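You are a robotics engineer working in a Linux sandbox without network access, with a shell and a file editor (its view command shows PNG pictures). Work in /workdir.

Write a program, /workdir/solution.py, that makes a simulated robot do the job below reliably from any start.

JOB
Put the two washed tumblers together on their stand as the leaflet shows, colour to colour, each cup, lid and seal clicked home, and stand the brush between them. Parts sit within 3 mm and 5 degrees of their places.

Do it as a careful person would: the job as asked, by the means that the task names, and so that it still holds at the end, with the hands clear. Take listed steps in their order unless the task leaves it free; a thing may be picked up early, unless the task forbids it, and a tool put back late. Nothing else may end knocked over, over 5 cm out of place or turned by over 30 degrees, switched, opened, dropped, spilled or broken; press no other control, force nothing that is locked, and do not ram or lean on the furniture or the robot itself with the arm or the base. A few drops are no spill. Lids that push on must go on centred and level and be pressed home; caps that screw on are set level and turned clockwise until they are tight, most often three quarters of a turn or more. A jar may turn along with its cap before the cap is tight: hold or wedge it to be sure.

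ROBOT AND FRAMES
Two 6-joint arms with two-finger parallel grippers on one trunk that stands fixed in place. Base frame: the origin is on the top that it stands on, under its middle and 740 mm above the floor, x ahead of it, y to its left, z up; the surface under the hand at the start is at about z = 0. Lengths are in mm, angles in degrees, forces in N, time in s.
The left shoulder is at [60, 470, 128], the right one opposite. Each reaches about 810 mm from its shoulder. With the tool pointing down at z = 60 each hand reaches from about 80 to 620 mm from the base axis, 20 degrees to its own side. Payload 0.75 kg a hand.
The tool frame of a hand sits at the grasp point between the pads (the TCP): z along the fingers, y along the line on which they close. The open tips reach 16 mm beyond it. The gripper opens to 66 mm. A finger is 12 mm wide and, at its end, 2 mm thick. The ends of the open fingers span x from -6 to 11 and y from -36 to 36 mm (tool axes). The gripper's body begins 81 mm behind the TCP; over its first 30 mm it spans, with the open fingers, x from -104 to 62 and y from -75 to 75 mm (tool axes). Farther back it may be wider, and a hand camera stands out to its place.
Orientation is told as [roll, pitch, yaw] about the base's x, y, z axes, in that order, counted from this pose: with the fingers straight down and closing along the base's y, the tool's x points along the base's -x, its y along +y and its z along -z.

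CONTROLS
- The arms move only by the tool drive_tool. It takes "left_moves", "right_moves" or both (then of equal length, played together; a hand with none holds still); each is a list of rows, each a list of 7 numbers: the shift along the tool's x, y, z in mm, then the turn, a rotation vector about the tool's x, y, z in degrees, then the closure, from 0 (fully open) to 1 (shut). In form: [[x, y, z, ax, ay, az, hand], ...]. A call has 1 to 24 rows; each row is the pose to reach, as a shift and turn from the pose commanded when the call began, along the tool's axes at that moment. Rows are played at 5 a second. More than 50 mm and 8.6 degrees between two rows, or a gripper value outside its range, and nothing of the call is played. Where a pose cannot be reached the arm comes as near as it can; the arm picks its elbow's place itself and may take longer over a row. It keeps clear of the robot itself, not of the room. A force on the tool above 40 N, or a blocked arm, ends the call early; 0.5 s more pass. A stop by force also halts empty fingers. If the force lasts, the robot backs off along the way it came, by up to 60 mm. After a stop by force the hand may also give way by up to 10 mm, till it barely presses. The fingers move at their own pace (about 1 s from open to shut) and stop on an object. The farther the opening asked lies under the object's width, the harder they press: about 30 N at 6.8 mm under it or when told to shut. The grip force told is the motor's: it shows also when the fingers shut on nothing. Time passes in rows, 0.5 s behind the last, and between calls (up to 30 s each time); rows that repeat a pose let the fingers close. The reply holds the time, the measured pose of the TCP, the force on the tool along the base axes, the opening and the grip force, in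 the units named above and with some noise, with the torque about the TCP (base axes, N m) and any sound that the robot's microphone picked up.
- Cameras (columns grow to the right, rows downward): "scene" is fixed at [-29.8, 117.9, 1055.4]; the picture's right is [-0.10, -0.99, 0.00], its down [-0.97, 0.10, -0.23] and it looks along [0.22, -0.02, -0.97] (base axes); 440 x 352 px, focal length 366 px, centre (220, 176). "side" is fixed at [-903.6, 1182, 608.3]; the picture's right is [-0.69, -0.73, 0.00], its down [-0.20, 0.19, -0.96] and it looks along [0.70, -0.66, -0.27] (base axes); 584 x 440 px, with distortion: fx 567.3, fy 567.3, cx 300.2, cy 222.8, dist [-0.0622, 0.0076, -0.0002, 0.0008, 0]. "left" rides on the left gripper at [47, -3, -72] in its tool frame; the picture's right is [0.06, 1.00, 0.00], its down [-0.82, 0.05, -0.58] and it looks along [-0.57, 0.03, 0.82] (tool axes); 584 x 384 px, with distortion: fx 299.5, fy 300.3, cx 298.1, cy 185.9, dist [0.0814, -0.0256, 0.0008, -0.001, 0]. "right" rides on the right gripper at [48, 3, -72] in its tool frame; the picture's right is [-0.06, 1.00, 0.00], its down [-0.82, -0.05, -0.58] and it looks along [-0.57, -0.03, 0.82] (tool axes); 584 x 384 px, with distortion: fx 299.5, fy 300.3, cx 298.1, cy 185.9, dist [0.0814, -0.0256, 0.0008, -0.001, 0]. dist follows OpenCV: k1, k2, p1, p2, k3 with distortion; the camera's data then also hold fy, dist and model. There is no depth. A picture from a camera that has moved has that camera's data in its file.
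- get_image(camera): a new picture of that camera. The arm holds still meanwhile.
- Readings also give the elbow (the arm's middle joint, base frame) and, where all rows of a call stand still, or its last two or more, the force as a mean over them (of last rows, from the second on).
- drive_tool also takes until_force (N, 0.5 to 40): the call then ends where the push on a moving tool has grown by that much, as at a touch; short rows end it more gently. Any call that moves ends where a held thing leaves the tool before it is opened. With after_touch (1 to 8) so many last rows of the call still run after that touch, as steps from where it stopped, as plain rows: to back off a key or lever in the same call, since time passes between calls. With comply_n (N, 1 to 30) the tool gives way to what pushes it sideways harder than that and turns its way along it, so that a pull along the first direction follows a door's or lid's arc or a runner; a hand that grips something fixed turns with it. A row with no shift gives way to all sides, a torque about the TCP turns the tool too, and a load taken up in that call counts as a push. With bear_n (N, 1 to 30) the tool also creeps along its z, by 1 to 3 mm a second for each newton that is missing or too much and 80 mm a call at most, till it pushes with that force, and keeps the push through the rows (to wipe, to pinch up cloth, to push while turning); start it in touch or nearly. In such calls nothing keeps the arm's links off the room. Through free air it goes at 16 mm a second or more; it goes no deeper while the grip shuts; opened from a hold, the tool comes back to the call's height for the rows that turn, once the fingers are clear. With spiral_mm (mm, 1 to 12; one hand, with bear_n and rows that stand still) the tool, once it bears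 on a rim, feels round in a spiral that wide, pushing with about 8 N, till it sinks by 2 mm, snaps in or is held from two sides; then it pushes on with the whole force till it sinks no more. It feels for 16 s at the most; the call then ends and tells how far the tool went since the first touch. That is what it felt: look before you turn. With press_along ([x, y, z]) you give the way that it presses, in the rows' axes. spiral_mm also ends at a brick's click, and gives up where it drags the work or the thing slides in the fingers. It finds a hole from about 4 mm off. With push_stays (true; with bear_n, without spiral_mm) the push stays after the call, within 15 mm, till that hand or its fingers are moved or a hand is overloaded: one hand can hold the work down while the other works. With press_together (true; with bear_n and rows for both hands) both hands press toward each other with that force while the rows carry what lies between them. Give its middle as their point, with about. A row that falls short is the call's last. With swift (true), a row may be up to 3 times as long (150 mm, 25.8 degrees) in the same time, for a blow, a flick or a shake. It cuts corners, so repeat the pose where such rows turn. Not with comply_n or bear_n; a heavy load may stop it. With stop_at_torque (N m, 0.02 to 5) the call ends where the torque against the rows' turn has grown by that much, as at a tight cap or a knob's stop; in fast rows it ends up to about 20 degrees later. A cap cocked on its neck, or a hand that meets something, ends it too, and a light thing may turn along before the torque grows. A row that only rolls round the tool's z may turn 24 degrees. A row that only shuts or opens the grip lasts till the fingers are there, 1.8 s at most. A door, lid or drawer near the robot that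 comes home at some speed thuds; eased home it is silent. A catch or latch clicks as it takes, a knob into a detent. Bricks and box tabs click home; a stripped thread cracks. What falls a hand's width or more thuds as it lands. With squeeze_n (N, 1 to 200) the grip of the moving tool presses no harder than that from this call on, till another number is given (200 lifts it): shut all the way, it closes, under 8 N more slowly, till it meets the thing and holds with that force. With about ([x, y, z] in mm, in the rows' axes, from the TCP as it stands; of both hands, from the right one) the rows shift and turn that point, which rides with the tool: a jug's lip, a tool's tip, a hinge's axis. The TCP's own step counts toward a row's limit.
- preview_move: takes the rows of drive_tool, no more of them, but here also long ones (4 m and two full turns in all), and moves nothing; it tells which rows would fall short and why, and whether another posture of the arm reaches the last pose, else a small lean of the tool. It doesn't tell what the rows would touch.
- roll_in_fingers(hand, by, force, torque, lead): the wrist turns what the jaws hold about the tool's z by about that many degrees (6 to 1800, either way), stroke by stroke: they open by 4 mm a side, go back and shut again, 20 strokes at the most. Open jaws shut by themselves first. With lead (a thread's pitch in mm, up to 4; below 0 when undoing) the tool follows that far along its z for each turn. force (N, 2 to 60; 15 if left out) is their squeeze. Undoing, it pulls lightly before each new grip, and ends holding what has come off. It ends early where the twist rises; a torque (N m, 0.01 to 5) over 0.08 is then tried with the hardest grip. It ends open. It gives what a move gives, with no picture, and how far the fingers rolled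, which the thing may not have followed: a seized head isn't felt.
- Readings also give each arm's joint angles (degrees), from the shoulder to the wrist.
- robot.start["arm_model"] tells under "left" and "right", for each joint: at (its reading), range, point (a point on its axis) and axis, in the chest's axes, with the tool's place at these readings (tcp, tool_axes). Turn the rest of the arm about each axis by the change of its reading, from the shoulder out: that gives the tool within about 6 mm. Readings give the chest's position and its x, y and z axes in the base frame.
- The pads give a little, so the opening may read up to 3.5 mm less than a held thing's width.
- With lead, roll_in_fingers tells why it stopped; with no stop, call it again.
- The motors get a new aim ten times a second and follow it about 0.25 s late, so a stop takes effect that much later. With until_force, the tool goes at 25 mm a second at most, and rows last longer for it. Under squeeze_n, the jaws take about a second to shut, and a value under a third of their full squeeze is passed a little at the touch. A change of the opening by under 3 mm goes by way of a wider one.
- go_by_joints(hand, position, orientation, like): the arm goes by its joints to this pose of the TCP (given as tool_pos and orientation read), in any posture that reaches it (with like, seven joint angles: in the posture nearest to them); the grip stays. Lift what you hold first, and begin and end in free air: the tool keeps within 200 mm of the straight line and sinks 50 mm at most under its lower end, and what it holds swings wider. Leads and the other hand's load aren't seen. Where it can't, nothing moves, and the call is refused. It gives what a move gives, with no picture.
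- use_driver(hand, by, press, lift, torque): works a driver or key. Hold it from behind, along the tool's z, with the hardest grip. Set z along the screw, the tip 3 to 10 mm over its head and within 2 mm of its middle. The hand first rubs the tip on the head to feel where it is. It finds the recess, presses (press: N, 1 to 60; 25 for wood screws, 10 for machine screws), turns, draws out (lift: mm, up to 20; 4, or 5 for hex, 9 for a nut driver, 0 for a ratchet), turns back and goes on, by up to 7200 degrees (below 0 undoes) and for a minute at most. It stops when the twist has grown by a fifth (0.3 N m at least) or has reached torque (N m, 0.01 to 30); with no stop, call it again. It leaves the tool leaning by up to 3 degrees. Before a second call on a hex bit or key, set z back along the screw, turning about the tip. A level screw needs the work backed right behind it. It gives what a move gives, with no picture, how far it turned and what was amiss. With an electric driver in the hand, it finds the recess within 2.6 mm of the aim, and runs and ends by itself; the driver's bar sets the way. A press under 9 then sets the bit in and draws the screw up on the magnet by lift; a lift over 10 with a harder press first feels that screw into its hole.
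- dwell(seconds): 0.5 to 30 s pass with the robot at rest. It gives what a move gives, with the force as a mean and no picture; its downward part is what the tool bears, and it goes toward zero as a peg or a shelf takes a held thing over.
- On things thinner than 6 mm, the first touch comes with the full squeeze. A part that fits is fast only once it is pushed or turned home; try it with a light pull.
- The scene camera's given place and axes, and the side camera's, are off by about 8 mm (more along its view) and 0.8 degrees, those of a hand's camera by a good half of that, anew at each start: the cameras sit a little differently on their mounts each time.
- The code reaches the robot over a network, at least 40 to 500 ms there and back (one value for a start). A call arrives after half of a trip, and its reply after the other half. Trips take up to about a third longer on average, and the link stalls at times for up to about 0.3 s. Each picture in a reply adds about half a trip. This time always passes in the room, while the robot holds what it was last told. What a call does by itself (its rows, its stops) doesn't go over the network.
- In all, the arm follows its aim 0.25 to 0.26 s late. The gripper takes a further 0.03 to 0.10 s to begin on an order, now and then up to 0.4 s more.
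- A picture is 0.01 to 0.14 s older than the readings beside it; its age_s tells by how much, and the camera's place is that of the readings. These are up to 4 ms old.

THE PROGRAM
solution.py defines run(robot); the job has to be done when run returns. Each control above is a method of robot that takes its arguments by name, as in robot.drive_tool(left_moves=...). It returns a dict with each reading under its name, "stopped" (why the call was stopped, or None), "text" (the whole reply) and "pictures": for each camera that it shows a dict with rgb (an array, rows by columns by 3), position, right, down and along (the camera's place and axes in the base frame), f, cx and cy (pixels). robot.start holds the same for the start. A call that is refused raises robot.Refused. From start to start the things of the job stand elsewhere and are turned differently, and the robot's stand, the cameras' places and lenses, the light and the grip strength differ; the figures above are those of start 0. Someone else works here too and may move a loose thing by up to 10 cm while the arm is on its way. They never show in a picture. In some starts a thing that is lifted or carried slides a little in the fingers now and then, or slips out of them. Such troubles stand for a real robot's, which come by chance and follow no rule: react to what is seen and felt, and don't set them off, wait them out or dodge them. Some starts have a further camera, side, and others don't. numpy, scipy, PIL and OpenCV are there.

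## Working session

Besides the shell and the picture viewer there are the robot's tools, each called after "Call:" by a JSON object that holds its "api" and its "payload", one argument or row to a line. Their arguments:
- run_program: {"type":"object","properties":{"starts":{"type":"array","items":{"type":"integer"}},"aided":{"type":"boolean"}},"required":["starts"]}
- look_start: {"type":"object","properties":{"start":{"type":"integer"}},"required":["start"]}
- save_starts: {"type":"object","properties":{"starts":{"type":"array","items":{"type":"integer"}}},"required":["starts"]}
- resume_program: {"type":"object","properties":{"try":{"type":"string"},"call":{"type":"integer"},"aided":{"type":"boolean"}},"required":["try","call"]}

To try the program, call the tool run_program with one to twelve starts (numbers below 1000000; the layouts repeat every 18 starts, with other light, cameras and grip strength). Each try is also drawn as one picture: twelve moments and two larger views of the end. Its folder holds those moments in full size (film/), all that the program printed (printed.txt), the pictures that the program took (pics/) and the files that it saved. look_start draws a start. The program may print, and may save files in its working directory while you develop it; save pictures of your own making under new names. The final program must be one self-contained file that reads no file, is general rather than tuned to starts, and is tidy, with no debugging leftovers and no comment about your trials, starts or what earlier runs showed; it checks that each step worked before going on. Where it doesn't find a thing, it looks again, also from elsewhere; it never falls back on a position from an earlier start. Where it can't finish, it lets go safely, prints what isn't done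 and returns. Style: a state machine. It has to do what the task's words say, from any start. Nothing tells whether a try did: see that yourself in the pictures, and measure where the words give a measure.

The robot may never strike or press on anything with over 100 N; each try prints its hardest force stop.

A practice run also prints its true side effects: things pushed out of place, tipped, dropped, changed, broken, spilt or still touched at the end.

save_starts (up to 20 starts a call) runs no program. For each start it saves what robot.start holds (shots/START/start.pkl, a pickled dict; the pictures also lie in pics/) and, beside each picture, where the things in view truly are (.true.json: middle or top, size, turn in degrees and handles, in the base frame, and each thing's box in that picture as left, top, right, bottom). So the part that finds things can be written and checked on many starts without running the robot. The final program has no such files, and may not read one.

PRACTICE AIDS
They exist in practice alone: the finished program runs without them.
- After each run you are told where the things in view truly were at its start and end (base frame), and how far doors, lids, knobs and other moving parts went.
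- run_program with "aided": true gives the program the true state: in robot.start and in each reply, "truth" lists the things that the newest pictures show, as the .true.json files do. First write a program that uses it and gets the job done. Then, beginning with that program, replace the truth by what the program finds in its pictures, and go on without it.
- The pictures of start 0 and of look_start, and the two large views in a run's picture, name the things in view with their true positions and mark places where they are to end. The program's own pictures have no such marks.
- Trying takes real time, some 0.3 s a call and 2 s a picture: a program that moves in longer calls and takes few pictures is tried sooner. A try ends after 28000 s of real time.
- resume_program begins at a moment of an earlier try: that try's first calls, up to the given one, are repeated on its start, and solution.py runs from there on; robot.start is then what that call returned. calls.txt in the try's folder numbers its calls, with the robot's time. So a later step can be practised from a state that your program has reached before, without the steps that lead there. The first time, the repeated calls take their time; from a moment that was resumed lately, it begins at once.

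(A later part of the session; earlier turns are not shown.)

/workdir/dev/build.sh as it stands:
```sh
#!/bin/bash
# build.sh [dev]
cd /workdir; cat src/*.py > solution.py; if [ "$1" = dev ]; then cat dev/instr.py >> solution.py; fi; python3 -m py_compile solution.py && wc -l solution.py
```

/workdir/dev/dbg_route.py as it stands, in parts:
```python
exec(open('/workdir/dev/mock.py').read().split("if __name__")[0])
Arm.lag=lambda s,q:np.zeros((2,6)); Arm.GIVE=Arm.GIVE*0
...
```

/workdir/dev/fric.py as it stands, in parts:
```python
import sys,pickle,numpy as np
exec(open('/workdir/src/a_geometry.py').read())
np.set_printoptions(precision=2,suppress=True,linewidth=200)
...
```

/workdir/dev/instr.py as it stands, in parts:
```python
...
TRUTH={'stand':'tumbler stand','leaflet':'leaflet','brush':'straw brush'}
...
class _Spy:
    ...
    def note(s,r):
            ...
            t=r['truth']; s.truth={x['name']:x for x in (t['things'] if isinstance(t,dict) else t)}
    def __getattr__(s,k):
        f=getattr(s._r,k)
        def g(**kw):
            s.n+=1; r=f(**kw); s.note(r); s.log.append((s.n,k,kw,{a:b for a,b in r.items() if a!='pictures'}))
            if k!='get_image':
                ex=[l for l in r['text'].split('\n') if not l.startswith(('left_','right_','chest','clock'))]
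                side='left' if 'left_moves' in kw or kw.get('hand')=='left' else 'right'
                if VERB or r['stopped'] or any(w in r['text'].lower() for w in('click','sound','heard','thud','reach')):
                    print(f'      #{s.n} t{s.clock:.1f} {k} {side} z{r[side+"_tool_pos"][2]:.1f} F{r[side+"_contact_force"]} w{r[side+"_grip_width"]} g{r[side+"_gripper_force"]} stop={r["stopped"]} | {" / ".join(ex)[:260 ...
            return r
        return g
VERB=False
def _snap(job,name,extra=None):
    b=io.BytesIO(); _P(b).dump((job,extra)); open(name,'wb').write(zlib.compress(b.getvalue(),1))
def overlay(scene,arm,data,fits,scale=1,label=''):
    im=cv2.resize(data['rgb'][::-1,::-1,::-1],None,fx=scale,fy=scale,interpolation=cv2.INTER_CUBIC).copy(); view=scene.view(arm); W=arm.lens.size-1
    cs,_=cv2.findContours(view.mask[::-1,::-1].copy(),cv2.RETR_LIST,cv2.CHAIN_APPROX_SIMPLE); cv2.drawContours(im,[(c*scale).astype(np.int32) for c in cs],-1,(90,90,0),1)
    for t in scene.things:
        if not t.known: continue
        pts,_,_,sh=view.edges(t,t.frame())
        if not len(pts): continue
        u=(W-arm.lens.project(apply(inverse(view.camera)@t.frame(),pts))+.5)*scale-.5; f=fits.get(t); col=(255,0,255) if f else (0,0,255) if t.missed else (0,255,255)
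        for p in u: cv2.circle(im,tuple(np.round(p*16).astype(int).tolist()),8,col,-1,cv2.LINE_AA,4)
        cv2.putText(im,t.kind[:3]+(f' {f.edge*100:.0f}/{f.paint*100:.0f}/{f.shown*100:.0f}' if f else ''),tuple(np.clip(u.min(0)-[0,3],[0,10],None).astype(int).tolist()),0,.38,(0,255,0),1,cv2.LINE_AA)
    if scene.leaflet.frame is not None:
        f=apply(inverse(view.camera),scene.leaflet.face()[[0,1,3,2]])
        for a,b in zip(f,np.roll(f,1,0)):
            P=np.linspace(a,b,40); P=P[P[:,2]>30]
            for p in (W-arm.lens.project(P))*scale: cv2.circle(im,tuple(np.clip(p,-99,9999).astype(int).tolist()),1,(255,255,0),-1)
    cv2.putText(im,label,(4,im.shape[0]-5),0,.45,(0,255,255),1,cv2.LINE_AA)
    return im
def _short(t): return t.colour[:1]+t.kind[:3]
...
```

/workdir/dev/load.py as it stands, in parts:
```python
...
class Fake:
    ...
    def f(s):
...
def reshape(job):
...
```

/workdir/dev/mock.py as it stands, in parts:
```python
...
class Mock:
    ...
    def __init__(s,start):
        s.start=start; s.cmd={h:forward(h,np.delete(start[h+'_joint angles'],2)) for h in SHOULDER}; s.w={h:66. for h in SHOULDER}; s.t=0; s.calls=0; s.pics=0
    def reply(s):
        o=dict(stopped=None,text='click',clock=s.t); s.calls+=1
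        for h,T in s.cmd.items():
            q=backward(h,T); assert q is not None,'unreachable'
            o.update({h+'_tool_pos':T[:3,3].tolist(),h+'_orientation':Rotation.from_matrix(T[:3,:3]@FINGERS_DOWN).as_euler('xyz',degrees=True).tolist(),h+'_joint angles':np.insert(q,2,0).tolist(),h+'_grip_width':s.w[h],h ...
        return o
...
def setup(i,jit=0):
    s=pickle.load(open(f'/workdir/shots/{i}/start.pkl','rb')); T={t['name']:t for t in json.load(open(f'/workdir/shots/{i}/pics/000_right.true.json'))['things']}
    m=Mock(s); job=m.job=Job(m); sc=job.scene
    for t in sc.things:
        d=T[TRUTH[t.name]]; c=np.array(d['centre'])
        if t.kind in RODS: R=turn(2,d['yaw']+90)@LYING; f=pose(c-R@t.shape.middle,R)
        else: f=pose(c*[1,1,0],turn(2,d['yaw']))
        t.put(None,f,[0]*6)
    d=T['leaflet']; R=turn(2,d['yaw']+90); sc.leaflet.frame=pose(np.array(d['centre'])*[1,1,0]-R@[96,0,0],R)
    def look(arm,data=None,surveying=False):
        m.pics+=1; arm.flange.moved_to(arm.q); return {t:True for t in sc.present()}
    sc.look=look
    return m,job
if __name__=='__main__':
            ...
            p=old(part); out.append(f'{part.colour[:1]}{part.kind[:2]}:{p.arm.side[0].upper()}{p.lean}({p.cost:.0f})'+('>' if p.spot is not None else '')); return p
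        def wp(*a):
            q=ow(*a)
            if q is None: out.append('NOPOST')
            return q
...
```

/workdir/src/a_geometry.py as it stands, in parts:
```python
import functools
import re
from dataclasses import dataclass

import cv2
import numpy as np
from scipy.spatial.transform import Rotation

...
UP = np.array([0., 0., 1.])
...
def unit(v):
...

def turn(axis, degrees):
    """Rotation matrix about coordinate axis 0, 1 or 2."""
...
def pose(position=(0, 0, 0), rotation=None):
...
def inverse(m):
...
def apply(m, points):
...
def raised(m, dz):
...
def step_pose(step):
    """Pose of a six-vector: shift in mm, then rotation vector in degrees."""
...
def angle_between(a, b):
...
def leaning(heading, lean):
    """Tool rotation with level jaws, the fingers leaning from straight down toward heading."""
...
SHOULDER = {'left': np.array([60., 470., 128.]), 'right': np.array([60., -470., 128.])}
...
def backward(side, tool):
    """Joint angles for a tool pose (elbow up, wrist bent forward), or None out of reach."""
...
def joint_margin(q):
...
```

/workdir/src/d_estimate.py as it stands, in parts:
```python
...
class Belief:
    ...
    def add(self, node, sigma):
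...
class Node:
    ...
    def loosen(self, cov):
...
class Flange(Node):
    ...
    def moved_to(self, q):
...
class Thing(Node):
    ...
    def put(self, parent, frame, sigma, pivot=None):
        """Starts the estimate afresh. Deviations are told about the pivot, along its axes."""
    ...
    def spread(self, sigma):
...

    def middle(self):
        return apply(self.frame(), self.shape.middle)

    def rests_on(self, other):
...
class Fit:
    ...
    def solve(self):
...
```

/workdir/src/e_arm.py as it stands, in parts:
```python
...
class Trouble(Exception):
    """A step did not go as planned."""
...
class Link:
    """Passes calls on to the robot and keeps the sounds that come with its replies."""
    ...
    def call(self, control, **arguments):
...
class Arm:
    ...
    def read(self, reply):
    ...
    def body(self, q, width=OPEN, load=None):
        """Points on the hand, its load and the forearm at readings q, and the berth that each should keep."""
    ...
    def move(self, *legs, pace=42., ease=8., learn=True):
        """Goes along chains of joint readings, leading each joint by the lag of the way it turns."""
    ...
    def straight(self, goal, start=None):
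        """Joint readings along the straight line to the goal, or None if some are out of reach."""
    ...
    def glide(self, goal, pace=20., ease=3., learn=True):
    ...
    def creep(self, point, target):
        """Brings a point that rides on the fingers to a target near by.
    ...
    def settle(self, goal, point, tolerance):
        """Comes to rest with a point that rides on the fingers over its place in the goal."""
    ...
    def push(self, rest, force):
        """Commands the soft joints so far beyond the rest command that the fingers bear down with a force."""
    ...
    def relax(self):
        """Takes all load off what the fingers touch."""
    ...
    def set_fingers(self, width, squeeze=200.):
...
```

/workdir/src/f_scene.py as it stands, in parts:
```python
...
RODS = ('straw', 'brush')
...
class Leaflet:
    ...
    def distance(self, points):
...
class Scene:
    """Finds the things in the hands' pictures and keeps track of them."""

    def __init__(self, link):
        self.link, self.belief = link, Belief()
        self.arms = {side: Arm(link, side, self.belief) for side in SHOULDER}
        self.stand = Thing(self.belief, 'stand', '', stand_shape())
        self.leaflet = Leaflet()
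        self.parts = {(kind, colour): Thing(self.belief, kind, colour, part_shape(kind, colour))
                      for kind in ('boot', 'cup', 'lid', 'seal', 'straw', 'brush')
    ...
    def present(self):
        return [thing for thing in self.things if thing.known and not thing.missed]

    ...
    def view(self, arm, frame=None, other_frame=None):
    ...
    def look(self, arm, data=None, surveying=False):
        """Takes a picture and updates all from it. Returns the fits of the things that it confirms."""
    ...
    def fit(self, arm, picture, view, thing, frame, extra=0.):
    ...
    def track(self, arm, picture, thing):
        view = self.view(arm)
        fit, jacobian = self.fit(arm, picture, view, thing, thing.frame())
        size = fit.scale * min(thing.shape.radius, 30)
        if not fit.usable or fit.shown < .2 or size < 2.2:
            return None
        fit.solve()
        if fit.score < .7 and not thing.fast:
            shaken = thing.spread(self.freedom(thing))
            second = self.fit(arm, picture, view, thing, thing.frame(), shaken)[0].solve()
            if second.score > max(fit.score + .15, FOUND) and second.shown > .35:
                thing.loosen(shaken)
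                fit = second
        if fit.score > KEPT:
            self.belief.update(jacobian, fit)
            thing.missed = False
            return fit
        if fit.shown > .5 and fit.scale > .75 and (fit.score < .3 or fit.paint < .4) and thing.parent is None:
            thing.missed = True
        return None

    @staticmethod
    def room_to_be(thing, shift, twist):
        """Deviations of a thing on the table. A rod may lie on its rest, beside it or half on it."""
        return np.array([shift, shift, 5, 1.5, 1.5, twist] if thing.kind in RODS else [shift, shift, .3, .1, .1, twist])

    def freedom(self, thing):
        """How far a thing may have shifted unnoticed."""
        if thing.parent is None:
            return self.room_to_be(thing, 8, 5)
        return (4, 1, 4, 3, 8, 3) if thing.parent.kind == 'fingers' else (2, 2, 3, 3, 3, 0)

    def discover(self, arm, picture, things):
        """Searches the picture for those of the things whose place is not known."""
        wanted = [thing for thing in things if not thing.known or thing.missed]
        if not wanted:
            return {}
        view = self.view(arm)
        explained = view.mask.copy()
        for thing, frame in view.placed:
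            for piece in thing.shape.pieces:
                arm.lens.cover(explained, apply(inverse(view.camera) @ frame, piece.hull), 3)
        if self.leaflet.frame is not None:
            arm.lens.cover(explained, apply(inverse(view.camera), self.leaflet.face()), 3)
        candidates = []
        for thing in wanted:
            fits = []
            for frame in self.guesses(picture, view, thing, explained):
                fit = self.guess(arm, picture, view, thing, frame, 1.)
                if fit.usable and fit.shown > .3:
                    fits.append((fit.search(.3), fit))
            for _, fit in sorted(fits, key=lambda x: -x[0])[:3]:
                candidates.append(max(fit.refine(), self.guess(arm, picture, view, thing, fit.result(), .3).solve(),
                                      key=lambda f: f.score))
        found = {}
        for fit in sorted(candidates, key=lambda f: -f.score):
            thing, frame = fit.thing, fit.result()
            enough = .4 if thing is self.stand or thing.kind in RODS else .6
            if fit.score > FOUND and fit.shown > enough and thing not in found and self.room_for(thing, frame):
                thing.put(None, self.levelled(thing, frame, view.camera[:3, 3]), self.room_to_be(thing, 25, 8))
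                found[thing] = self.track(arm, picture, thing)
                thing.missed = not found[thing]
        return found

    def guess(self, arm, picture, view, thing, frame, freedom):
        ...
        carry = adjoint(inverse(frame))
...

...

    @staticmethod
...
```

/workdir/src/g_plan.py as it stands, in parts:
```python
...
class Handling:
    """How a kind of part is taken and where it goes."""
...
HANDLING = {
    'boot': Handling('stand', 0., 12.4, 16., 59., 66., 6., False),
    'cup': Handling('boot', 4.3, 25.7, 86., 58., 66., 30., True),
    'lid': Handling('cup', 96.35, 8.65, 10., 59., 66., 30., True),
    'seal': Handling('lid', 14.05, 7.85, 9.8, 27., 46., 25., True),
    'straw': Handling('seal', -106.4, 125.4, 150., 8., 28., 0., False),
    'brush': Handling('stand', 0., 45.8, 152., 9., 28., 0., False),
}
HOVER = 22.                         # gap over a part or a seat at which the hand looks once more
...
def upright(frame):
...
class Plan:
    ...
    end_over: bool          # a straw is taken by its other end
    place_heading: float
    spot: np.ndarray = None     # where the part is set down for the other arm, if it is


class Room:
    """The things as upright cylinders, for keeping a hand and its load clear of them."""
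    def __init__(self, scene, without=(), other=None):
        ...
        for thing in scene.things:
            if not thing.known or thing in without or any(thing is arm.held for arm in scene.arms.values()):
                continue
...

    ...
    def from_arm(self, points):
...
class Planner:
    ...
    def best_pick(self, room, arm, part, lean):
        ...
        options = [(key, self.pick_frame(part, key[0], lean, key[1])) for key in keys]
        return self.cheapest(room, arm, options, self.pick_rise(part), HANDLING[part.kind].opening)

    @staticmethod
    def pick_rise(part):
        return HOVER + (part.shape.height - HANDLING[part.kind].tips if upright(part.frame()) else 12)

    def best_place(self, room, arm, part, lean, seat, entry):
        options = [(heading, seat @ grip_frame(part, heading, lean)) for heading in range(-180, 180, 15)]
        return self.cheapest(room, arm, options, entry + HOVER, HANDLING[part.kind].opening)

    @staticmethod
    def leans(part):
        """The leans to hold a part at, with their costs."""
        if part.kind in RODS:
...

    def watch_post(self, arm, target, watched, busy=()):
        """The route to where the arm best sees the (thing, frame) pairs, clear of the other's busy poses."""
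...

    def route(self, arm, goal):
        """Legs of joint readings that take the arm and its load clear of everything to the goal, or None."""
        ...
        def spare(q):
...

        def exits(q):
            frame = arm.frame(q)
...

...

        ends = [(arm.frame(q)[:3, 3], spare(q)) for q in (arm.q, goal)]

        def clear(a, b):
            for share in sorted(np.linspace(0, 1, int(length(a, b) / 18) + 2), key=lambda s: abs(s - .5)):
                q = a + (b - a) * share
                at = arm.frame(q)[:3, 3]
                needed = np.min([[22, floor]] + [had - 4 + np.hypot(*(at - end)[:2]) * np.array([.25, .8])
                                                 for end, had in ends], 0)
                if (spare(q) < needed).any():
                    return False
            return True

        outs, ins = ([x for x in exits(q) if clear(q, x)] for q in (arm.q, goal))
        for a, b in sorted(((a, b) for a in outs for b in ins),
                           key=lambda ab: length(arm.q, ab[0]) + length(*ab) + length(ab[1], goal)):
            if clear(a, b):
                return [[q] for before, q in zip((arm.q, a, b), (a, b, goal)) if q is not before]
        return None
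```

```bash
cd /workdir; cat > /tmp/ed.py <<'EOF'
def sub(p,*pairs):
    s=open(p).read()
    for a,b in pairs:
        assert s.count(a)==1,(p,a,s.count(a)); s=s.replace(a,b)
    open(p,'w').write(s)
def between(p,a,b,new):
    s=open(p).read(); i=s.index(a); j=s.index(b,i) if b else len(s); open(p,'w').write(s[:i]+new+s[j:])
EOF
cp /tmp/ed.py dev/ed.py; python3 - <<'EOF'
exec(open('/workdir/dev/ed.py').read())
sub('src/a_geometry.py',("from scipy.spatial.transform","from scipy.sparse.csgraph import dijkstra\nfrom scipy.spatial.transform"))
sub('src/d_estimate.py',("""    def middle(self):""","""    def lost(self):
        return not self.known or self.missed and self.parent is None

    def middle(self):"""))
sub('src/f_scene.py',
("if thing.known and not thing.missed]","if not thing.lost()]"),
("wanted = [thing for thing in things if not thing.known or thing.missed]","wanted = [thing for thing in things if thing.lost()]"),
(" and (fit.score < .3 or fit.paint < .4) and thing.parent is None:"," and (fit.score < .3 or fit.paint < .4):"),
("else (2, 2, 3, 3, 3, 0)","else (2, 2, 1.5, 2, 2, 0)"))
sub('src/g_plan.py',
("Handling('stand', 0., 12.4, 16., 59., 66., 6., False)","Handling('stand', 0., 12.4, 17., 59., 66., 6., False)"),
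("86., 58., 66., 30., True","86., 58., 66., 21., True"),
("10., 59., 66., 30., True","9., 59., 66., 27., True"),
("9.8, 27., 46., 25., True","11., 27., 46., 18., True"),
("150., 8., 28., 0., False","150., 8., 28., 3., False"),
("152., 9., 28., 0., False","152., 8., 28., 3., False"),
("    spot: np.ndarray = None     # where the part is set down for the other arm, if it is\n","    spot: np.ndarray = None     # the part's pose on the table, if it is to be set down there first\n"),
("if not thing.known or thing in without or any(thing is arm.held for arm in scene.arms.values()):","if not thing.known or thing in without or any(thing.rests_on(arm.fingers) for arm in scene.arms.values()):"),
("self.pick_rise(part), HANDLING[part.kind].opening)\n\n    @staticmethod\n    def pick_rise(part):\n        return HOVER + (part.shape.height - HANDLING[part.kind].tips if upright(part.frame()) else 12)\n",
"""self.pick_rise(part), HANDLING[part.kind].opening)

    def stack(self, part):
        \"\"\"The part and what sits on it, but for a straw that stands out of it.\"\"\"
        return [thing for thing in self.scene.things if thing is part or thing.rests_on(part) and thing.kind not in RODS]

    def pick_rise(self, part):
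        \"\"\"How far the hand rises from its grip to be clear of the part.\"\"\"
        if not upright(part.frame()):
            return HOVER + 8 + part.shape.radius
        top = max(thing.frame()[2, 3] + thing.shape.height for thing in self.stack(part))
        return HOVER + top - part.frame()[2, 3] - HANDLING[part.kind].tips
"""),
)
between('src/g_plan.py',"    @staticmethod\n    def leans(part):","    def watch_post(",'''    @staticmethod
    def leans(part, standing):
        """The leans to hold a part at, with their costs."""
        if standing and part.kind not in RODS:
            return [(lean, (lean / 18) ** 2) for lean in (-20, -10, 0, 10, 20, 28, 35, 42)]
        return [(lean, (lean < 0) + abs(abs(lean) - 55) / 25) for lean in (-90, -70, -55, -40, 40, 55, 70, 80, 90, 100)]

    def picks(self, room, part):
        """The ways to take the part, as plans that do not yet bring it anywhere."""
        found = [(cost, arm, lean, self.best_pick(room, arm, part, lean)) for arm in self.scene.arms.values()
                 for lean, cost in self.leans(part, upright(part.frame()))]
        return [Plan(cost + pick[0], arm, lean, *pick[1]) for cost, arm, lean, pick in found if pick[1] is not None]

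    def regrip(self, part, handy):
        """The best way to take hold of a part in its seat, preferably with the arm that is at hand."""
        plans = self.picks(Room(self.scene, self.stack(part)), part)
        if not plans:
            raise Trouble('no hand can take hold of it')
        return min(plans, key=lambda plan: plan.cost - 4 * (plan.arm is handy))

    def plan(self, part):
        """The best way to get the part to its seat: at once, or by way of a spot where it is taken anew."""
        room = Room(self.scene, [part])
        place = functools.cache(lambda arm, lean: self.best_place(room, arm, part, lean, self.seat(part),
                                                                  HANDLING[part.kind].entry))
        picks = self.picks(room, part)
        plans = [replace(pick, cost=pick.cost + place(pick.arm, pick.lean)[0]) for pick in picks]
        if min((plan.cost for plan in plans), default=np.inf) > 18 and part.kind not in RODS:
            for taker in self.scene.arms.values():
                onward, lean = min((cost + place(taker, lean)[0], lean) for lean, cost in self.leans(part, True))
                givers = [pick for pick in picks if pick.arm is not taker or not upright(part.frame())]
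                if np.isfinite(onward) and givers:
                    plans += self.relays(room, part, sorted(givers, key=lambda pick: pick.cost)[:4], taker, lean, onward)
        if not any(np.isfinite(plan.cost) for plan in plans):
            raise Trouble('no hand can take it to its place')
        return min(plans, key=lambda plan: plan.cost)

    def relays(self, room, part, picks, taker, lean, onward):
        """Plans that set the part down on a free spot from which the taker can fetch it."""
        spots = np.mgrid[140:501:20, -560:561:20, :1].reshape(3, -1).T
        bare = Room(self.scene, [part])
        bare.cylinders[:, 3] = 1000
        free = np.minimum(bare.distance(spots + UP * 200) - part.shape.radius, 30)
        strain = np.max([np.abs(np.linalg.norm(spots - SHOULDER[arm.side], axis=1) - 400) for arm in (picks[0].arm, taker)], 0)
        plans = []
        for spot in [pose(spots[i]) for i in np.argsort(strain - 4 * free) if free[i] > 15][:14]:
            taken = self.best_place(room, taker, part, lean, spot, 15)[0]
            for pick in picks if np.isfinite(taken) and len(plans) < 8 else ():
                given = self.best_place(room, pick.arm, part, pick.lean, spot, 15)[0]
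                if np.isfinite(given):
                    plans.append(replace(pick, cost=4 + pick.cost + onward + (given + taken) / 2, spot=spot))
        return plans

''')
sub('src/g_plan.py',("    place_heading: float\n",""))
sub('src/a_geometry.py',("import dataclass\n","import dataclass, replace\n"))
between('src/g_plan.py',"        def exits(q):",None,'''        ends = [(arm.frame(q)[:3, 3], spare(q)) for q in (arm.q, goal)]

        def free(q):
            at = arm.frame(q)[:3, 3]
            near_ends = [had - 4 + np.hypot(*(at - end)[:2]) * np.array([.25, .8]) for end, had in ends]
            return (spare(q) >= np.min([[22, floor]] + near_ends, 0)).all()

        def exits(q):
            frame = arm.frame(q)
            inward = unit((SHOULDER[arm.side] - frame[:3, 3]) * [1, 1, 0])
            return [arm.solve(pose(UP * up + inward * back) @ frame)
                    for up, back in ((35, 0), (70, 0), (70, 40), (110, 0), (110, 80), (160, 0), (160, 120), (230, 160))]

        stops, random = [arm.q, goal], np.random.default_rng(0)
        detours = [arm.q + (goal - arm.q) * share + random.normal(size=6) * [20, 15, 20, 20, 25, 20] - [0, 10, 0, 0, 0, 0]
                   for share in random.uniform(-.3, 1.3, 60).clip(0, 1)]
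        for more in (exits(arm.q) + exits(goal), detours)[:2 if thorough else 1]:
            stops += [q for q in more if joint_margin(q) > 0 and free(q)]
            way = shortest_way(np.array(stops), free)
            if way:
                return [[q] for q in way]
        return None


def shortest_way(stops, free):
    """The joint readings to go by from the first stop to the second, with all between them free, or None."""
    length = np.abs((stops[:, None] - stops) * [8, 8, 6, 3, 3, 2]).max(2)
    cost, checked = length + 60, np.zeros(length.shape, bool)
    while True:
        before, way = dijkstra(cost, indices=0, return_predecessors=True)[1], [1]
        while way[-1] > 0:
            way.append(before[way[-1]])
        if way[-1] < 0:
            return None
        for a, b in zip(way, way[1:]):
            shares = sorted(np.linspace(0, 1, int(length[a, b] / 18) + 3)[1:-1], key=lambda share: abs(share - .5))
            if not checked[a, b] and not all(free(stops[a] + (stops[b] - stops[a]) * share) for share in shares):
                cost[a, b] = cost[b, a] = 0
                break
            checked[a, b] = checked[b, a] = True
        else:
            return list(stops[way[-2::-1]])
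''')
sub('src/g_plan.py',("def route(self, arm, goal):","def route(self, arm, goal, thorough=False):"))
EOF
cat > src/h_job.py <<'EOF'


# ----------------------------------------------------------------- the job

# Poses to look at the table from: degrees toward the middle, mm from the shoulder, lean.
SURVEY = ((0, 230, -15), (28, 230, -15), (52, 280, -8), (72, 260, -12))
SWEEP = [(swing, *stance) for swing in (-25, 0, 20, 40, 60, 80, 100) for stance in ((215, -20), (350, -2))]
TRIES = 8


def lookout(arm, swing, distance, lean):
    heading = swing * -np.sign(SHOULDER[arm.side][1])
    return pose(SHOULDER[arm.side] * [1, 1, 0] + turn(2, heading) @ [distance, 0, 250], leaning(heading, lean))


class Job:
    """The state machine. Each state does one step and returns the next state; any trouble leads to recover."""

    def __init__(self, robot):
        self.link = Link(robot)
        self.scene = Scene(self.link)
        self.planner = Planner(self.scene)
        self.parts = list(self.scene.parts.values())        # in the leaflet's order
        self.home = set()           # parts that sit in their place, clicked if they click
        self.doubted = set()        # parts that had clicked and may have popped out again
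        self.tries = dict.fromkeys(self.parts, 0)
        self.inspections = self.setbacks = 0
        self.part = self.plan = self.arm = self.watcher = self.hover = self.facing = self.origin = None

    def run(self):
        state = self.survey
        while state:
            try:
                state = state()
            except (Trouble, np.linalg.LinAlgError) as trouble:
                print(f'{self.part.name if self.part else "looking round"}: {trouble}')
                state = self.recover

    # -- getting about

    def travel(self, arm, frame):
        goal, other = arm.solve(frame), self.scene.other(arm)
        if goal is None:
            raise Trouble(f'the {arm.side} hand cannot reach its goal')
        legs = self.planner.route(arm, goal)
        if legs is None:
            self.park(other)
            legs = self.planner.route(arm, goal, thorough=True)
        if legs is None:
            raise Trouble(f'no clear way for the {arm.side} hand')
        arm.move(*legs)

    def park(self, arm):
        goal = arm.solve(lookout(arm, *SURVEY[0]))
        legs = np.abs(goal - arm.q).max() > 3 and self.planner.route(arm, goal, thorough=True)
        if legs:
            arm.move(*legs)

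    def make_room(self, *frames):
        """Parks the watching hand if it is near where the working hand is going."""
        room = Room(self.scene, self.scene.things, (self.watcher, self.watcher.q))
        bodies = [self.arm.body(q) for q in map(self.arm.solve, frames) if q is not None]
        if any((room.from_arm(points) - berth).min() < 28 for points, berth in bodies):
            self.park(self.watcher)

    def post(self, arm, target, watched, busy=()):
        """Brings the arm's camera to where it sees the watched things."""
        legs = self.planner.watch_post(arm, target, watched, busy)
        if legs:
            arm.move(*legs)
        if arm.closure:
            arm.set_fingers(Arm.OPEN)

    def look_both(self):
        return {**self.scene.look(self.arm), **self.scene.look(self.watcher)}

    # -- the part in hand

    @property
    def handling(self):
        return HANDLING[self.part.kind]

    def pick_frame(self):
        return self.planner.pick_frame(self.part, self.plan.pick_heading, self.plan.lean, self.plan.end_over)

    def destination(self):
        """Where the part is to go, and how deep it enters there."""
        if self.plan.spot is not None:
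            return self.plan.spot, 0.
        return self.planner.seat(self.part), self.handling.entry

    def place_frame(self, height):
        """The fingers' frame that holds the part at a height over its destination."""
        seat, axis = self.destination()[0], self.facing @ self.part.local[:3, 2]
        righting = unit(np.cross(axis, seat[:3, 2])) * angle_between(axis, seat[:3, 2])
        rotation = step_pose(np.r_[0, 0, 0, righting])[:3, :3] @ self.facing
        return pose(seat[:3, 3] + UP * height, rotation) @ pose(-self.part.local[:3, 3])

    def height(self):
        return self.arm.frame()[2] @ self.part.local[:, 3] - self.destination()[0][2, 3]

    def holding(self):
        return -5 < self.arm.width - self.handling.width < 2.5

    def seated(self, part):
        return part.known and part.parent is self.planner.support(part)

    def seat_error(self, part):
        """How far the part is from its place: sideways and upward in mm, and its tilt in degrees."""
        off = part.middle() - apply(self.planner.seat(part), part.shape.middle)
        return np.array([np.hypot(*off[:2]), abs(off[2]), angle_between(part.frame()[:3, 2], UP)])

    def fix(self, part):
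        """Takes a part that has clicked to sit exactly on its support."""
        part.put(self.planner.support(part), self.planner.seat(part), (.1, .1, .15, .1, .1, 0))
        part.fast = True

    def listen(self):
        """Tells whether a click was heard. A pop puts the lowest joint of the tumbler in doubt."""
        sounds, self.link.sounds = self.link.sounds, []
        for _ in range(sounds.count('pop')):
            self.doubt(self.parts)
        return 'snap' in sounds

    def doubt(self, parts):
        for part in parts:
            if part in self.home and HANDLING[part.kind].clicks and self.part.colour in (part.colour, ''):
                self.home.remove(part)
                self.doubted.add(part)
                return

    def bear(self, limit):
        """Bears down harder step by step, till a click, till the part gives way or up to the limit."""
        arm = self.arm
        rest, top = arm.aim, arm.frame()[2, 3]
        for force in np.arange(3, limit + 1, 3):
            arm.push(rest, force)
            if self.listen():
                return True
            if arm.frame()[2, 3] < top - 2.5:
                break
        return False

    # -- states

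    def survey(self):
        for arm in self.scene.arms.values():
            self.scene.look(arm, self.link.robot.start['pictures'][arm.side], surveying=True)
        for arm in self.scene.arms.values():
            for stance in SURVEY[::-1]:
                self.travel(arm, lookout(arm, *stance))
                self.scene.look(arm, surveying=True)
        return self.choose

    def choose(self):
        """Takes up the first part that is not home and has something to go into."""
        self.listen()
        for part in self.parts:
            support = self.planner.support(part)
            if part not in self.home and self.tries[part] < TRIES and support in self.home | {self.scene.stand}:
                self.part, self.setbacks = part, 0
                self.tries[part] += 1
                return self.search if part.lost() or self.scene.stand.lost() else self.prepare
        return self.inspect

    def search(self):
        """Looks for the part or the stand, first round the place where it was last."""
        wanted = self.scene.stand if self.scene.stand.lost() else self.part
        views = [(arm, lookout(arm, *stance)) for arm in self.scene.arms.values() for stance in SWEEP]
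        if wanted.known:
            views.sort(key=lambda view: np.linalg.norm(apply(view[1], (-100, 0, 240)) - wanted.middle()))
        for arm, frame in views:
            try:
                self.travel(arm, frame)
            except Trouble:
                continue
            if arm.closure:
                arm.set_fingers(Arm.OPEN)
            self.scene.look(arm)
            if not wanted.lost():
                return self.choose
        self.tries[self.part] += 2
        raise Trouble(f'the {wanted.name} is nowhere to be seen')

    def prepare(self):
        part = self.part
        self.plan = self.planner.regrip(part, self.arm) if self.seated(part) else self.planner.plan(part)
        self.arm, self.watcher = self.plan.arm, self.scene.other(self.plan.arm)
        self.hover = raised(self.pick_frame(), self.planner.pick_rise(part))
        self.make_room(self.pick_frame(), self.hover)
        return self.approach

    def approach(self):
        """Hovers over the part and makes sure that it is still there."""
        arm, part, expected = self.arm, self.part, self.part.middle()
        if abs(arm.width - self.handling.opening) > 2:
            arm.set_fingers(self.handling.opening)
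        self.travel(arm, self.hover)
        if part not in self.scene.look(arm) and not self.seated(part):
            part.missed = True
            raise Trouble('it is not where it was')
        return self.grasp if np.linalg.norm(part.middle() - expected) < 12 else self.choose

    def grasp(self):
        arm, part, goal = self.arm, self.part, self.pick_frame()
        arm.settle(raised(goal, self.planner.pick_rise(part) - HOVER + 6), PAD, 1.)
        arm.settle(goal, PAD, 1.5)
        arm.set_fingers(0)
        if not self.holding():
            arm.set_fingers(self.handling.opening)
            raise Trouble('the fingers did not close on it')
        return self.tighten if self.seated(part) and self.handling.clicks else self.lift

    def tighten(self):
        """Presses a part home that sits in its seat but has not clicked, or has popped out."""
        arm, part = self.arm, self.part
        clicked = self.listen() or self.bear(self.handling.press)
        if clicked or part in self.doubted:
            self.home.add(part)
            self.fix(part)
            if not clicked:
                self.doubt(self.parts[self.parts.index(part) + 1:])
        self.doubted.discard(part)
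        arm.relax()
        arm.set_fingers(self.handling.opening)
        arm.glide(raised(self.pick_frame(), self.planner.pick_rise(part)), ease=6)
        return self.choose

    def lift(self):
        arm, part, frame = self.arm, self.part, self.part.frame()
        rise = HOVER + 12 + self.seated(part) * self.handling.entry
        if self.plan.end_over:
            frame = frame @ pose(UP * part.shape.height, turn(1, 180))
        self.origin = None if self.seated(part) else (frame, arm.frame()[:3, :3])
        off_centre = (inverse(arm.frame()) @ frame @ [0, 0, self.handling.tips, 1])[1]
        arm.flange.moved_to(arm.q)
        part.put(arm.fingers, pose(-off_centre * arm.frame()[:3, 1]) @ frame, (1.5, .5, 1.5, 1, 1.5, 1), arm.frame() @ pose(PAD))
        arm.held, self.hover = part, raised(arm.frame(), rise)
        arm.glide(self.hover, ease=6)
        return self.carry

    def carry(self):
        """Brings the part over its destination, and posts the other hand's camera where it sees the part go in."""
        arm, part, (seat, entry) = self.arm, self.part, self.destination()
        if self.origin and seat is self.origin[0]:
            self.facing = self.origin[1]
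        else:
            heading = self.planner.best_place(Room(self.scene), arm, part, self.plan.lean, seat, entry)[1]
            if heading is None:
                raise Trouble('the hand has no room at its place')
            self.facing = leaning(heading, self.plan.lean)
        frames = [self.place_frame(height) for height in (entry + HOVER - 4, 0, entry + 5)]
        self.make_room(*frames)
        self.travel(arm, frames[0])
        self.hover = frames[0]
        watched = [(part, raised(seat, entry + 5))]
        if self.plan.spot is None:
            watched.append((self.planner.support(part), self.planner.support(part).frame()))
        self.post(self.watcher, seat[:3, 3] + UP * entry, watched, [q for q in map(arm.solve, frames) if q is not None])
        return self.aim

    def aim(self):
        """Measures the part in the fingers and its seat, and brings the one just over the other."""
        part, (expected, entry) = self.part, self.destination()
        part.loosen(part.spread((1.5, .3, 1.5, .5, 1.5, .5)))
        if part not in self.look_both() or not self.holding():
            raise Trouble('it does not show in the fingers')
        if self.scene.stand.lost() or np.linalg.norm((self.destination()[0] - expected)[:3, 3]) > 12:
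            raise Trouble('the stand is not where it was')
        self.arm.glide(self.place_frame(entry + 10))
        if part.kind in RODS:
            self.scene.look(self.watcher)
        self.arm.settle(self.place_frame(entry + 4), part.local[:3, 3], .7)
        return self.insert

    def insert(self):
        """Lowers the part until it clicks or rests on something."""
        arm, part, (seat, entry) = self.arm, self.part, self.destination()
        clicks = self.handling.clicks and self.plan.spot is None
        deep_enough = min(entry - 3, 6) if entry else np.inf
        self.listen()
        clicked, moving = False, True
        while moving and not clicked and self.height() > -5:
            before = self.height()
            if 12 < before < entry - 7:
                arm.glide(self.place_frame(max(before - 40, 7)), pace=12, learn=False)
            else:
                arm.creep(part.local[:3, 3], seat[:3, 3] + UP * (before - 4.5))
            clicked = self.listen()
            if not clicked and before - self.height() < 1.5:
                clicked = self.bear(self.handling.press if clicks and self.height() < deep_enough else 6)
                moving = before - self.height() > 2.5
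        if not clicked and self.height() > deep_enough:
            raise Trouble('it does not go in')
        if self.plan.spot is None and (clicked or not clicks):
            self.home.add(part)
        return self.release

    def release(self):
        arm, part, seat = self.arm, self.part, self.destination()[0]
        arm.relax()
        self.hover = raised(self.place_frame(0), HOVER + (part.shape.height - self.handling.tips if upright(seat) else 30))
        arm.held = None
        if self.plan.spot is not None:
            part.put(None, seat, self.scene.room_to_be(part, 3, 2))
        elif part in self.home and self.handling.clicks:
            self.fix(part)
        else:
            part.put(self.planner.support(part), seat, (1, 1, 1, 1.5, 1.5, 0))
        for loose in (self.scene.stand, *(boot for boot in self.parts if boot.kind == 'boot' and part.rests_on(boot))):
            loose.loosen(loose.spread((.7, .7, 0, 0, 0, .4)))
        arm.set_fingers(self.handling.opening)
        arm.glide(self.hover, ease=6)
        return self.check

    def check(self):
        """Sees that the part sits where it was let go."""
        part = self.part
        if part not in self.look_both():
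            self.post(self.watcher, part.middle(), [(part, part.frame())])
            if part not in self.scene.look(self.watcher):
                self.home.discard(part)
                part.put(None, part.frame(), self.scene.room_to_be(part, 3, 2))
                part.missed = True
                raise Trouble('it does not show where it was let go')
        if self.plan.spot is None and (self.seat_error(part) > (3, 3.5, 4.5)).any():
            self.home.discard(part)
            raise Trouble('it does not sit right')
        return self.choose

    def recover(self):
        """After a trouble: tries again with the part in hand, puts it back, or starts anew."""
        arm, part = self.arm, self.part
        if arm and arm.held and not self.holding():
            part.put(None, raised(part.frame(), -part.frame()[2, 3]), self.scene.room_to_be(part, 3, 2))
            arm.held, part.missed = None, True
        self.setbacks += 1
        if not (arm and arm.held):
            return self.withdraw if self.setbacks < 2 else self.choose
        if self.setbacks > 7:
            return self.let_go
        if self.setbacks > 4 and self.origin:
            self.plan.spot = self.origin[0]
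        return self.withdraw

    def withdraw(self):
        """Goes straight up from where the hand was at work."""
        arm = self.arm
        if arm and self.hover is not None:
            off = (self.hover - arm.frame())[:3, 3]
            if off[2] > 3 and np.hypot(*off[:2]) < 30:
                arm.glide(raised(arm.frame(), off[2]), ease=6)
        return self.carry if arm and arm.held else self.choose

    def let_go(self):
        """The last resort: lowers the part onto what is below it, and opens the fingers there."""
        arm, part = self.arm, self.part
        arm.held, self.hover, self.setbacks = None, arm.frame(), 0
        self.tries[part] = TRIES
        top = np.inf
        while arm.frame()[2, 3] < top - 4 and arm.straight(raised(arm.frame(), -12)):
            top = arm.frame()[2, 3]
            arm.glide(raised(arm.frame(), -12), learn=False)
        arm.relax()
        part.put(None, part.frame(), self.scene.room_to_be(part, 8, 5))
        arm.set_fingers(Arm.OPEN)
        return self.withdraw

    def inspect(self):
        """Looks at the finished work from both sides, and goes back to what is amiss."""
        self.part = self.arm = None
        self.inspections += 1
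        if self.inspections > 3 or not self.home:
            return self.finish
        seen = set()
        for arm in self.scene.arms.values():
            self.post(arm, self.scene.stand.middle() + UP * 70, [(part, part.frame()) for part in self.home])
            seen |= set(self.scene.look(arm))
        amiss = {part for part in self.home if part.missed and part not in seen or (self.seat_error(part) > (3, 3.5, 4.5)).any()}
        for part in amiss - seen:
            part.put(None, part.frame(), self.scene.room_to_be(part, 3, 2))
            part.missed = True
        self.home -= amiss
        return self.choose if amiss else self.finish

    def finish(self):
        undone = [part.name for part in self.parts if part not in self.home]
        print('Not done: ' + ', '.join(undone) if undone else 'All parts are in their places.')
        for arm in self.scene.arms.values():
            with contextlib.suppress(Trouble):
                self.park(arm)


def run(robot):
    Job(robot).run()
EOF
sed -i 's/^import functools/import contextlib\nimport functools/' src/a_geometry.py
python3 - <<'EOF'
exec(open('/workdir/dev/ed.py').read())
sub('dev/mock.py',
("o=dict(stopped=None,text='click',clock=s.t)","o=dict(stopped=None,text='',clock=s.t,heard=s.snd); s.snd=''"),
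("s.t=0; s.calls=0","s.t=0; s.snd=''; s.calls=0"),
("            q=backward(h,T); assert","""            j=getattr(s,'job',None)
            if j and j.arm and j.arm.side==h and j.arm.held and s.state in('insert','release'):
                z=(T@j.part.local)[2,3]-j.destination()[0][2,3]
                if z<0:
                    T=raised(T,-z)
                    if j.handling.clicks and j.plan.spot is None: o['heard']='snap, pop' if j.part.kind=='lid' else 'snap'
            if j and s.state=='tighten': o['heard']='snap'
            q=backward(h,T); assert"""),
("    sc.look=look\n","""    sc.look=look; m.state=''
    for name in 'choose insert release check tighten withdraw'.split():
        def w(f=getattr(job,name),name=name):
            m.state=name; return f()
        setattr(job,name,w)
"""),
("if j.handling.clicks and j.plan.spot is None:","if j.handling.clicks and j.plan.spot is None and s.state=='insert':"),
("        def wp(*a):","""        og=job.planner.regrip
        def regrip(part,h):
            p=og(part,h); out.append(f'[{p.arm.side[0].upper()}{p.lean}]'); return p
        job.planner.regrip=regrip
        def wp(*a):"""))
EOF
(OMP_NUM_THREADS=1 python3 dev/mock.py 0 1 2 3 4 5 6 7 8 > /tmp/m1.txt 2>&1 & OMP_NUM_THREADS=1 python3 dev/mock.py 9 10 11 12 13 14 15 16 17 > /tmp/m2.txt 2>&1; wait); cat /tmp/m1.txt /tmp/m2.txt | grep -v 'All parts' | uniq -c | cut -c4-260
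```

```text
   1 0 tbo:L10(5) obo:L0(3) tcu:L10(2) ocu:L10(3) tli:L0(3) [L0] oli:R20(5) [R20] tse:L0(2) ose:R20(5) tst:R70(9) ost:R55(7) br:R55(8) | sim 424s calls 247 pics 72 cpu 16
   1 1 tbo:L0(3) obo:R10(4) tcu:L0(2) ocu:L10(2) tli:L0(2) [L0] oli:R10(3) [R10] tse:L0(2) ose:R10(3) tst:R70(8) ost:R80(8) br:R55(6) | sim 431s calls 250 pics 72 cpu 18
   1 2 tbo:R0(3) obo:R10(5) tcu:L20(4) ocu:R28(6) tli:L10(4) [L20] oli:R0(2) [R0] tse:L20(4) ose:R0(3) tst:R80(8) ost:R80(8) br:R70(8) | sim 431s calls 248 pics 72 cpu 16
   1 3 tbo:R10(6) obo:R0(3) tcu:L20(4) ocu:L42(14) tli:L20(5) [L20] oli:R10(3) [R0] tse:L20(5) ose:R0(2) tst:R80(8) ost:R80(8) br:R70(7) | sim 428s calls 246 pics 72 cpu 15
   1 4 tbo:R0(3) obo:R0(3) tcu:R10(3) ocu:L42(16) tli:R20(5) [R0] oli:R10(3) [R0] tse:L20(7) ose:R0(3) tst:R70(9) ost:R70(9) br:R-55(17) | sim 435s calls 248 pics 72 cpu 14
   1 5 tbo:R0(2) obo:L0(9)> obo:R0(4) tcu:R10(3) ocu:L42(12) tli:R28(7) [R0] oli:R10(3) [R0] tse:R28(7) ose:R0(2) tst:R70(8) ost:R80(9) br:R55(7) | sim 457s calls 261 pics 77 cpu 17
   1 6 tbo:R0(3) obo:L0(3) tcu:L20(7) ocu:L0(3) tli:L28(9) [L28] oli:R0(4) [R10] tse:L28(10) ose:R0(3) tst:R70(9) ost:R70(10) br:R55(6) | sim 443s calls 252 pics 72 cpu 17
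   1 /workdir/src/e_arm.py:24: UserWarning: Gimbal lock detected. Setting third angle to zero since it is not possible to uniquely determine all angles.
   1   reply = getattr(self.robot, control)(**arguments)
   1 7 tbo:R0(4) obo:L35(15) tcu:R10(3) ocu:L35(13) tli:R10(3) [R0] oli:R10(4) [R0] tse:L20(5) ose:R-10(7) tst:R70(8) ost:R-90(10) br:R55(6) | sim 455s calls 251 pics 72 cpu 16
   1 8 tbo:R0(3) obo:R20(9) tcu:R28(6) ocu:L35(10) tli:R28(8) [R0] oli:R10(3) [R0] tse:L0(8)> tse:R10(2) ose:R0(4) tst:R70(8) ost:R80(9) br:R55(6) | sim 459s calls 263 pics 77 cpu 14
   1 9 tbo:R0(3) obo:R0(2) tcu:L10(4) ocu:L35(11) tli:L10(4) [L10] oli:R0(4) [R0] tse:L10(4) ose:R10(3) tst:R80(8) ost:R80(8) br:R55(7) | sim 438s calls 249 pics 72 cpu 17
   1 /workdir/src/e_arm.py:24: UserWarning: Gimbal lock detected. Setting third angle to zero since it is not possible to uniquely determine all angles.
   1   reply = getattr(self.robot, control)(**arguments)
   1 10 tbo:R-10(3) obo:R0(2) tcu:R20(4) ocu:L28(6) tli:R20(5) [R0] oli:R10(3) [R0] tse:L35(10) ose:R0(3) tst:R70(8) ost:R90(9) br:R55(6) | sim 433s calls 248 pics 72 cpu 16
   1 11 tbo:R0(3) obo:R10(4) tcu:R35(8) ocu:L20(4) tli:R20(4) [R0] oli:R20(5) [R20] tse:L35(10) ose:R20(6) tst:R70(8) ost:R70(9) br:R55(5) | sim 423s calls 246 pics 72 cpu 15
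   1 12 tbo:R0(2) obo:L20(9) tcu:L20(4) ocu:L20(5) tli:R10(3) [R0] oli:R10(4) [R0] tse:L20(5) ose:R0(3) tst:R70(9) ost:R80(9) br:R80(12) | sim 429s calls 248 pics 72 cpu 16
   1 13 tbo:R0(3) obo:R20(7) tcu:L10(3) ocu:L35(11) tli:L10(3) [L10] oli:R0(3) [R0] tse:L10(4) ose:R0(3) tst:R70(8) ost:R70(9) br:R55(6) | sim 427s calls 248 pics 72 cpu 16
   1 14 tbo:R0(4) obo:L0(3) tcu:L35(8) ocu:L10(3) tli:R28(9) [R10] oli:R20(5) [R20] tse:L35(10) ose:R20(5) tst:R70(8) ost:R70(8) br:R55(5) | sim 428s calls 248 pics 72 cpu 14
   1 15 tbo:R0(3) obo:R0(3) tcu:R35(8) ocu:L28(6) tli:R28(7) [R0] oli:R10(3) [R0] tse:L0(7)> tse:R0(2) ose:R0(3) tst:R55(9) ost:R-90(10) br:R-90(15) | sim 480s calls 268 pics 77 cpu 15
   1 16 tbo:L10(5) obo:L-10(4) tcu:L10(3) ocu:L0(2) tli:L10(4) [L20] oli:R10(3) [R10] tse:L20(5) ose:R0(4) tst:R70(9) ost:R55(8) br:R55(6) | sim 428s calls 248 pics 72 cpu 16
   1 17 tbo:R10(3) obo:R-20(9) tcu:L10(3) ocu:L20(4) tli:L10(3) [L10] oli:R10(4) [R20] tse:L10(3) ose:R20(6) tst:R70(8) ost:R80(8) br:R55(7) | sim 405s calls 244 pics 72 cpu 14
```

```bash
cd /workdir; python3 - <<'EOF'
exec(open('/workdir/dev/ed.py').read())
between('dev/instr.py',"    def __getattr__(s,k):","def _snap(",'''    def __getattr__(s,k):
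        f=getattr(s._r,k)
        def g(**kw):
            s.n+=1; r=f(**kw); s.note(r); s.log.append((s.n,k,kw,{a:b for a,b in r.items() if a!='pictures'}))
            if k!='get_image':
                side='left' if 'left_moves' in kw or kw.get('hand')=='left' else 'right'; job=s.job; ex=''
                if job.part and TRUTH[job.part.name] in s.truth:
                    t=s.truth[TRUTH[job.part.name]]; ex=f"true {[int(v) for v in t['centre']]} t{t['tilt']}"
                    if job.arm and job.arm.held and job.arm.side==side and _ST['state'] in('aim','insert','release'):
                        ex+=f' rel {_rel(job,s)}'
                if _ST['state'] in LOUD or r['stopped'] or r.get('heard'):
                    _log(f'      #{s.n} t{s.clock:.0f} {side[0]} z{r[side+"_tool_pos"][2]:.1f} F{r[side+"_contact_force"]} w{r[side+"_grip_width"]} {ex} {r["stopped"] or ""} {str(r.get("heard","")).upper()}')
            elif r.get('heard'): _log('      HEARD in picture',r['heard'])
            return r
        return g
_ST={'n':0,'state':''}
_F=open('log.txt','w')
_print=print
def _log(*a): _print(*a,file=_F,flush=True)
def print(*a): _log('!!',*a); _print(f'[{_ST["spy"].n} {_ST["state"]}]',*a)
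def _bottom(t,h):
    return np.array(t['centre'])
def _rel(job,spy):
    """true middle of the part relative to its true place"""
    p=job.part; sup=job.planner.support(p); a,b=spy.truth.get(TRUTH[p.name]),spy.truth.get(TRUTH[sup.name])
    if not(a and b): return ''
    if sup.kind=='stand': at=np.array(b['centre'])*[1,1,0]+turn(2,b['yaw'])@(RING_AT[p.colour] if p.colour else TUBE_AT)
    else: at=np.array(b['centre'])+UP*(HANDLING[p.kind].seat-sup.shape.height/2)
    return np.round(np.array(a['centre'])-UP*p.shape.height/2-at).astype(int).tolist()
''')
between('dev/instr.py',"def run(robot):",None,'''def run(robot):
    spy=_ST['spy']=_Spy(robot); job=spy.job=Job(spy); st=_ST; look=Scene.look; t00=time.process_time(); first=dict(spy.truth)
    def mylook(scene,arm,data=None,*a,**k):
        data=data or scene.link.call('get_image',camera=arm.side)['pictures'][arm.side]; st['n']+=1; n=st['n']
        _snap(job,f'look_{n:03d}.pkz',(arm.side,data,a,k,spy.truth)); t0=time.process_time()
        fits=look(scene,arm,data,*a,**k); dt=time.process_time()-t0
        cv2.imwrite(f'ov_{n:03d}.jpg',overlay(scene,arm,data,fits,1,f'{n} {arm.side} {st["state"]} {job.part.name if job.part else ""}'),[1,92])
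        out=[]
        for t in scene.things:
            if t in fits or (t.known and t.missed):
                e=np.round(t.middle()-spy.truth[TRUTH[t.name]]['centre']).astype(int).tolist() if TRUTH[t.name] in spy.truth else ''
                out.append(f'{_short(t)}:'+(f'{fits[t].score*100:.0f}' if t in fits else 'MISS')+str(e).replace(' ',''))
        _log(f'    look {n} {arm.side} {dt:.1f}s',' '.join(out))
        return fits
    Scene.look=mylook
    def wrap(name):
        f=getattr(Job,name)
        def g(s):
            st['state']=name; ex=''
            if name=='approach': ex=f'{s.arm.side} lean {s.plan.lean} cost {s.plan.cost:.0f} spot {None if s.plan.spot is None else s.plan.spot[:2,3]}'
            if name in('release','insert') and s.arm.held:
                fr=s.arm.frame()@s.part.local; ex=f"est {fr[:3,3]-s.destination()[0][:3,3]} axis {np.degrees(fr[:2,2])} true {_rel(s,spy)}"
            if name in('lift','tighten'): ex=f"pad off {apply(s.arm.frame(),PAD)-apply(s.pick_frame(),PAD)}"
            if name=='choose' and s.part and s.seated(s.part): ex=f'err {s.seat_error(s.part)}'
            _log(f'  [{spy.n} t{spy.clock:.0f}] {name} {s.part.name if s.part else ""} {ex}')
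            return f(s)
        g.__name__=name; setattr(Job,name,g)
    for name in STATES:
        if hasattr(Job,name): wrap(name)
    try: job.run()
    finally:
        pickle.dump(spy.log,open('log.pkl','wb')); _snap(job,'end.pkz'); print('cpu',round(time.process_time()-t00),'clock',spy.clock,'looks',st['n'])
STATES='survey choose search prepare approach grasp tighten lift carry aim insert release check recover withdraw let_go inspect finish'.split()
LOUD=('insert','grasp','release','tighten','aim','lift')
''')
EOF
dev/build.sh dev
```

```text
1938 solution.py
```

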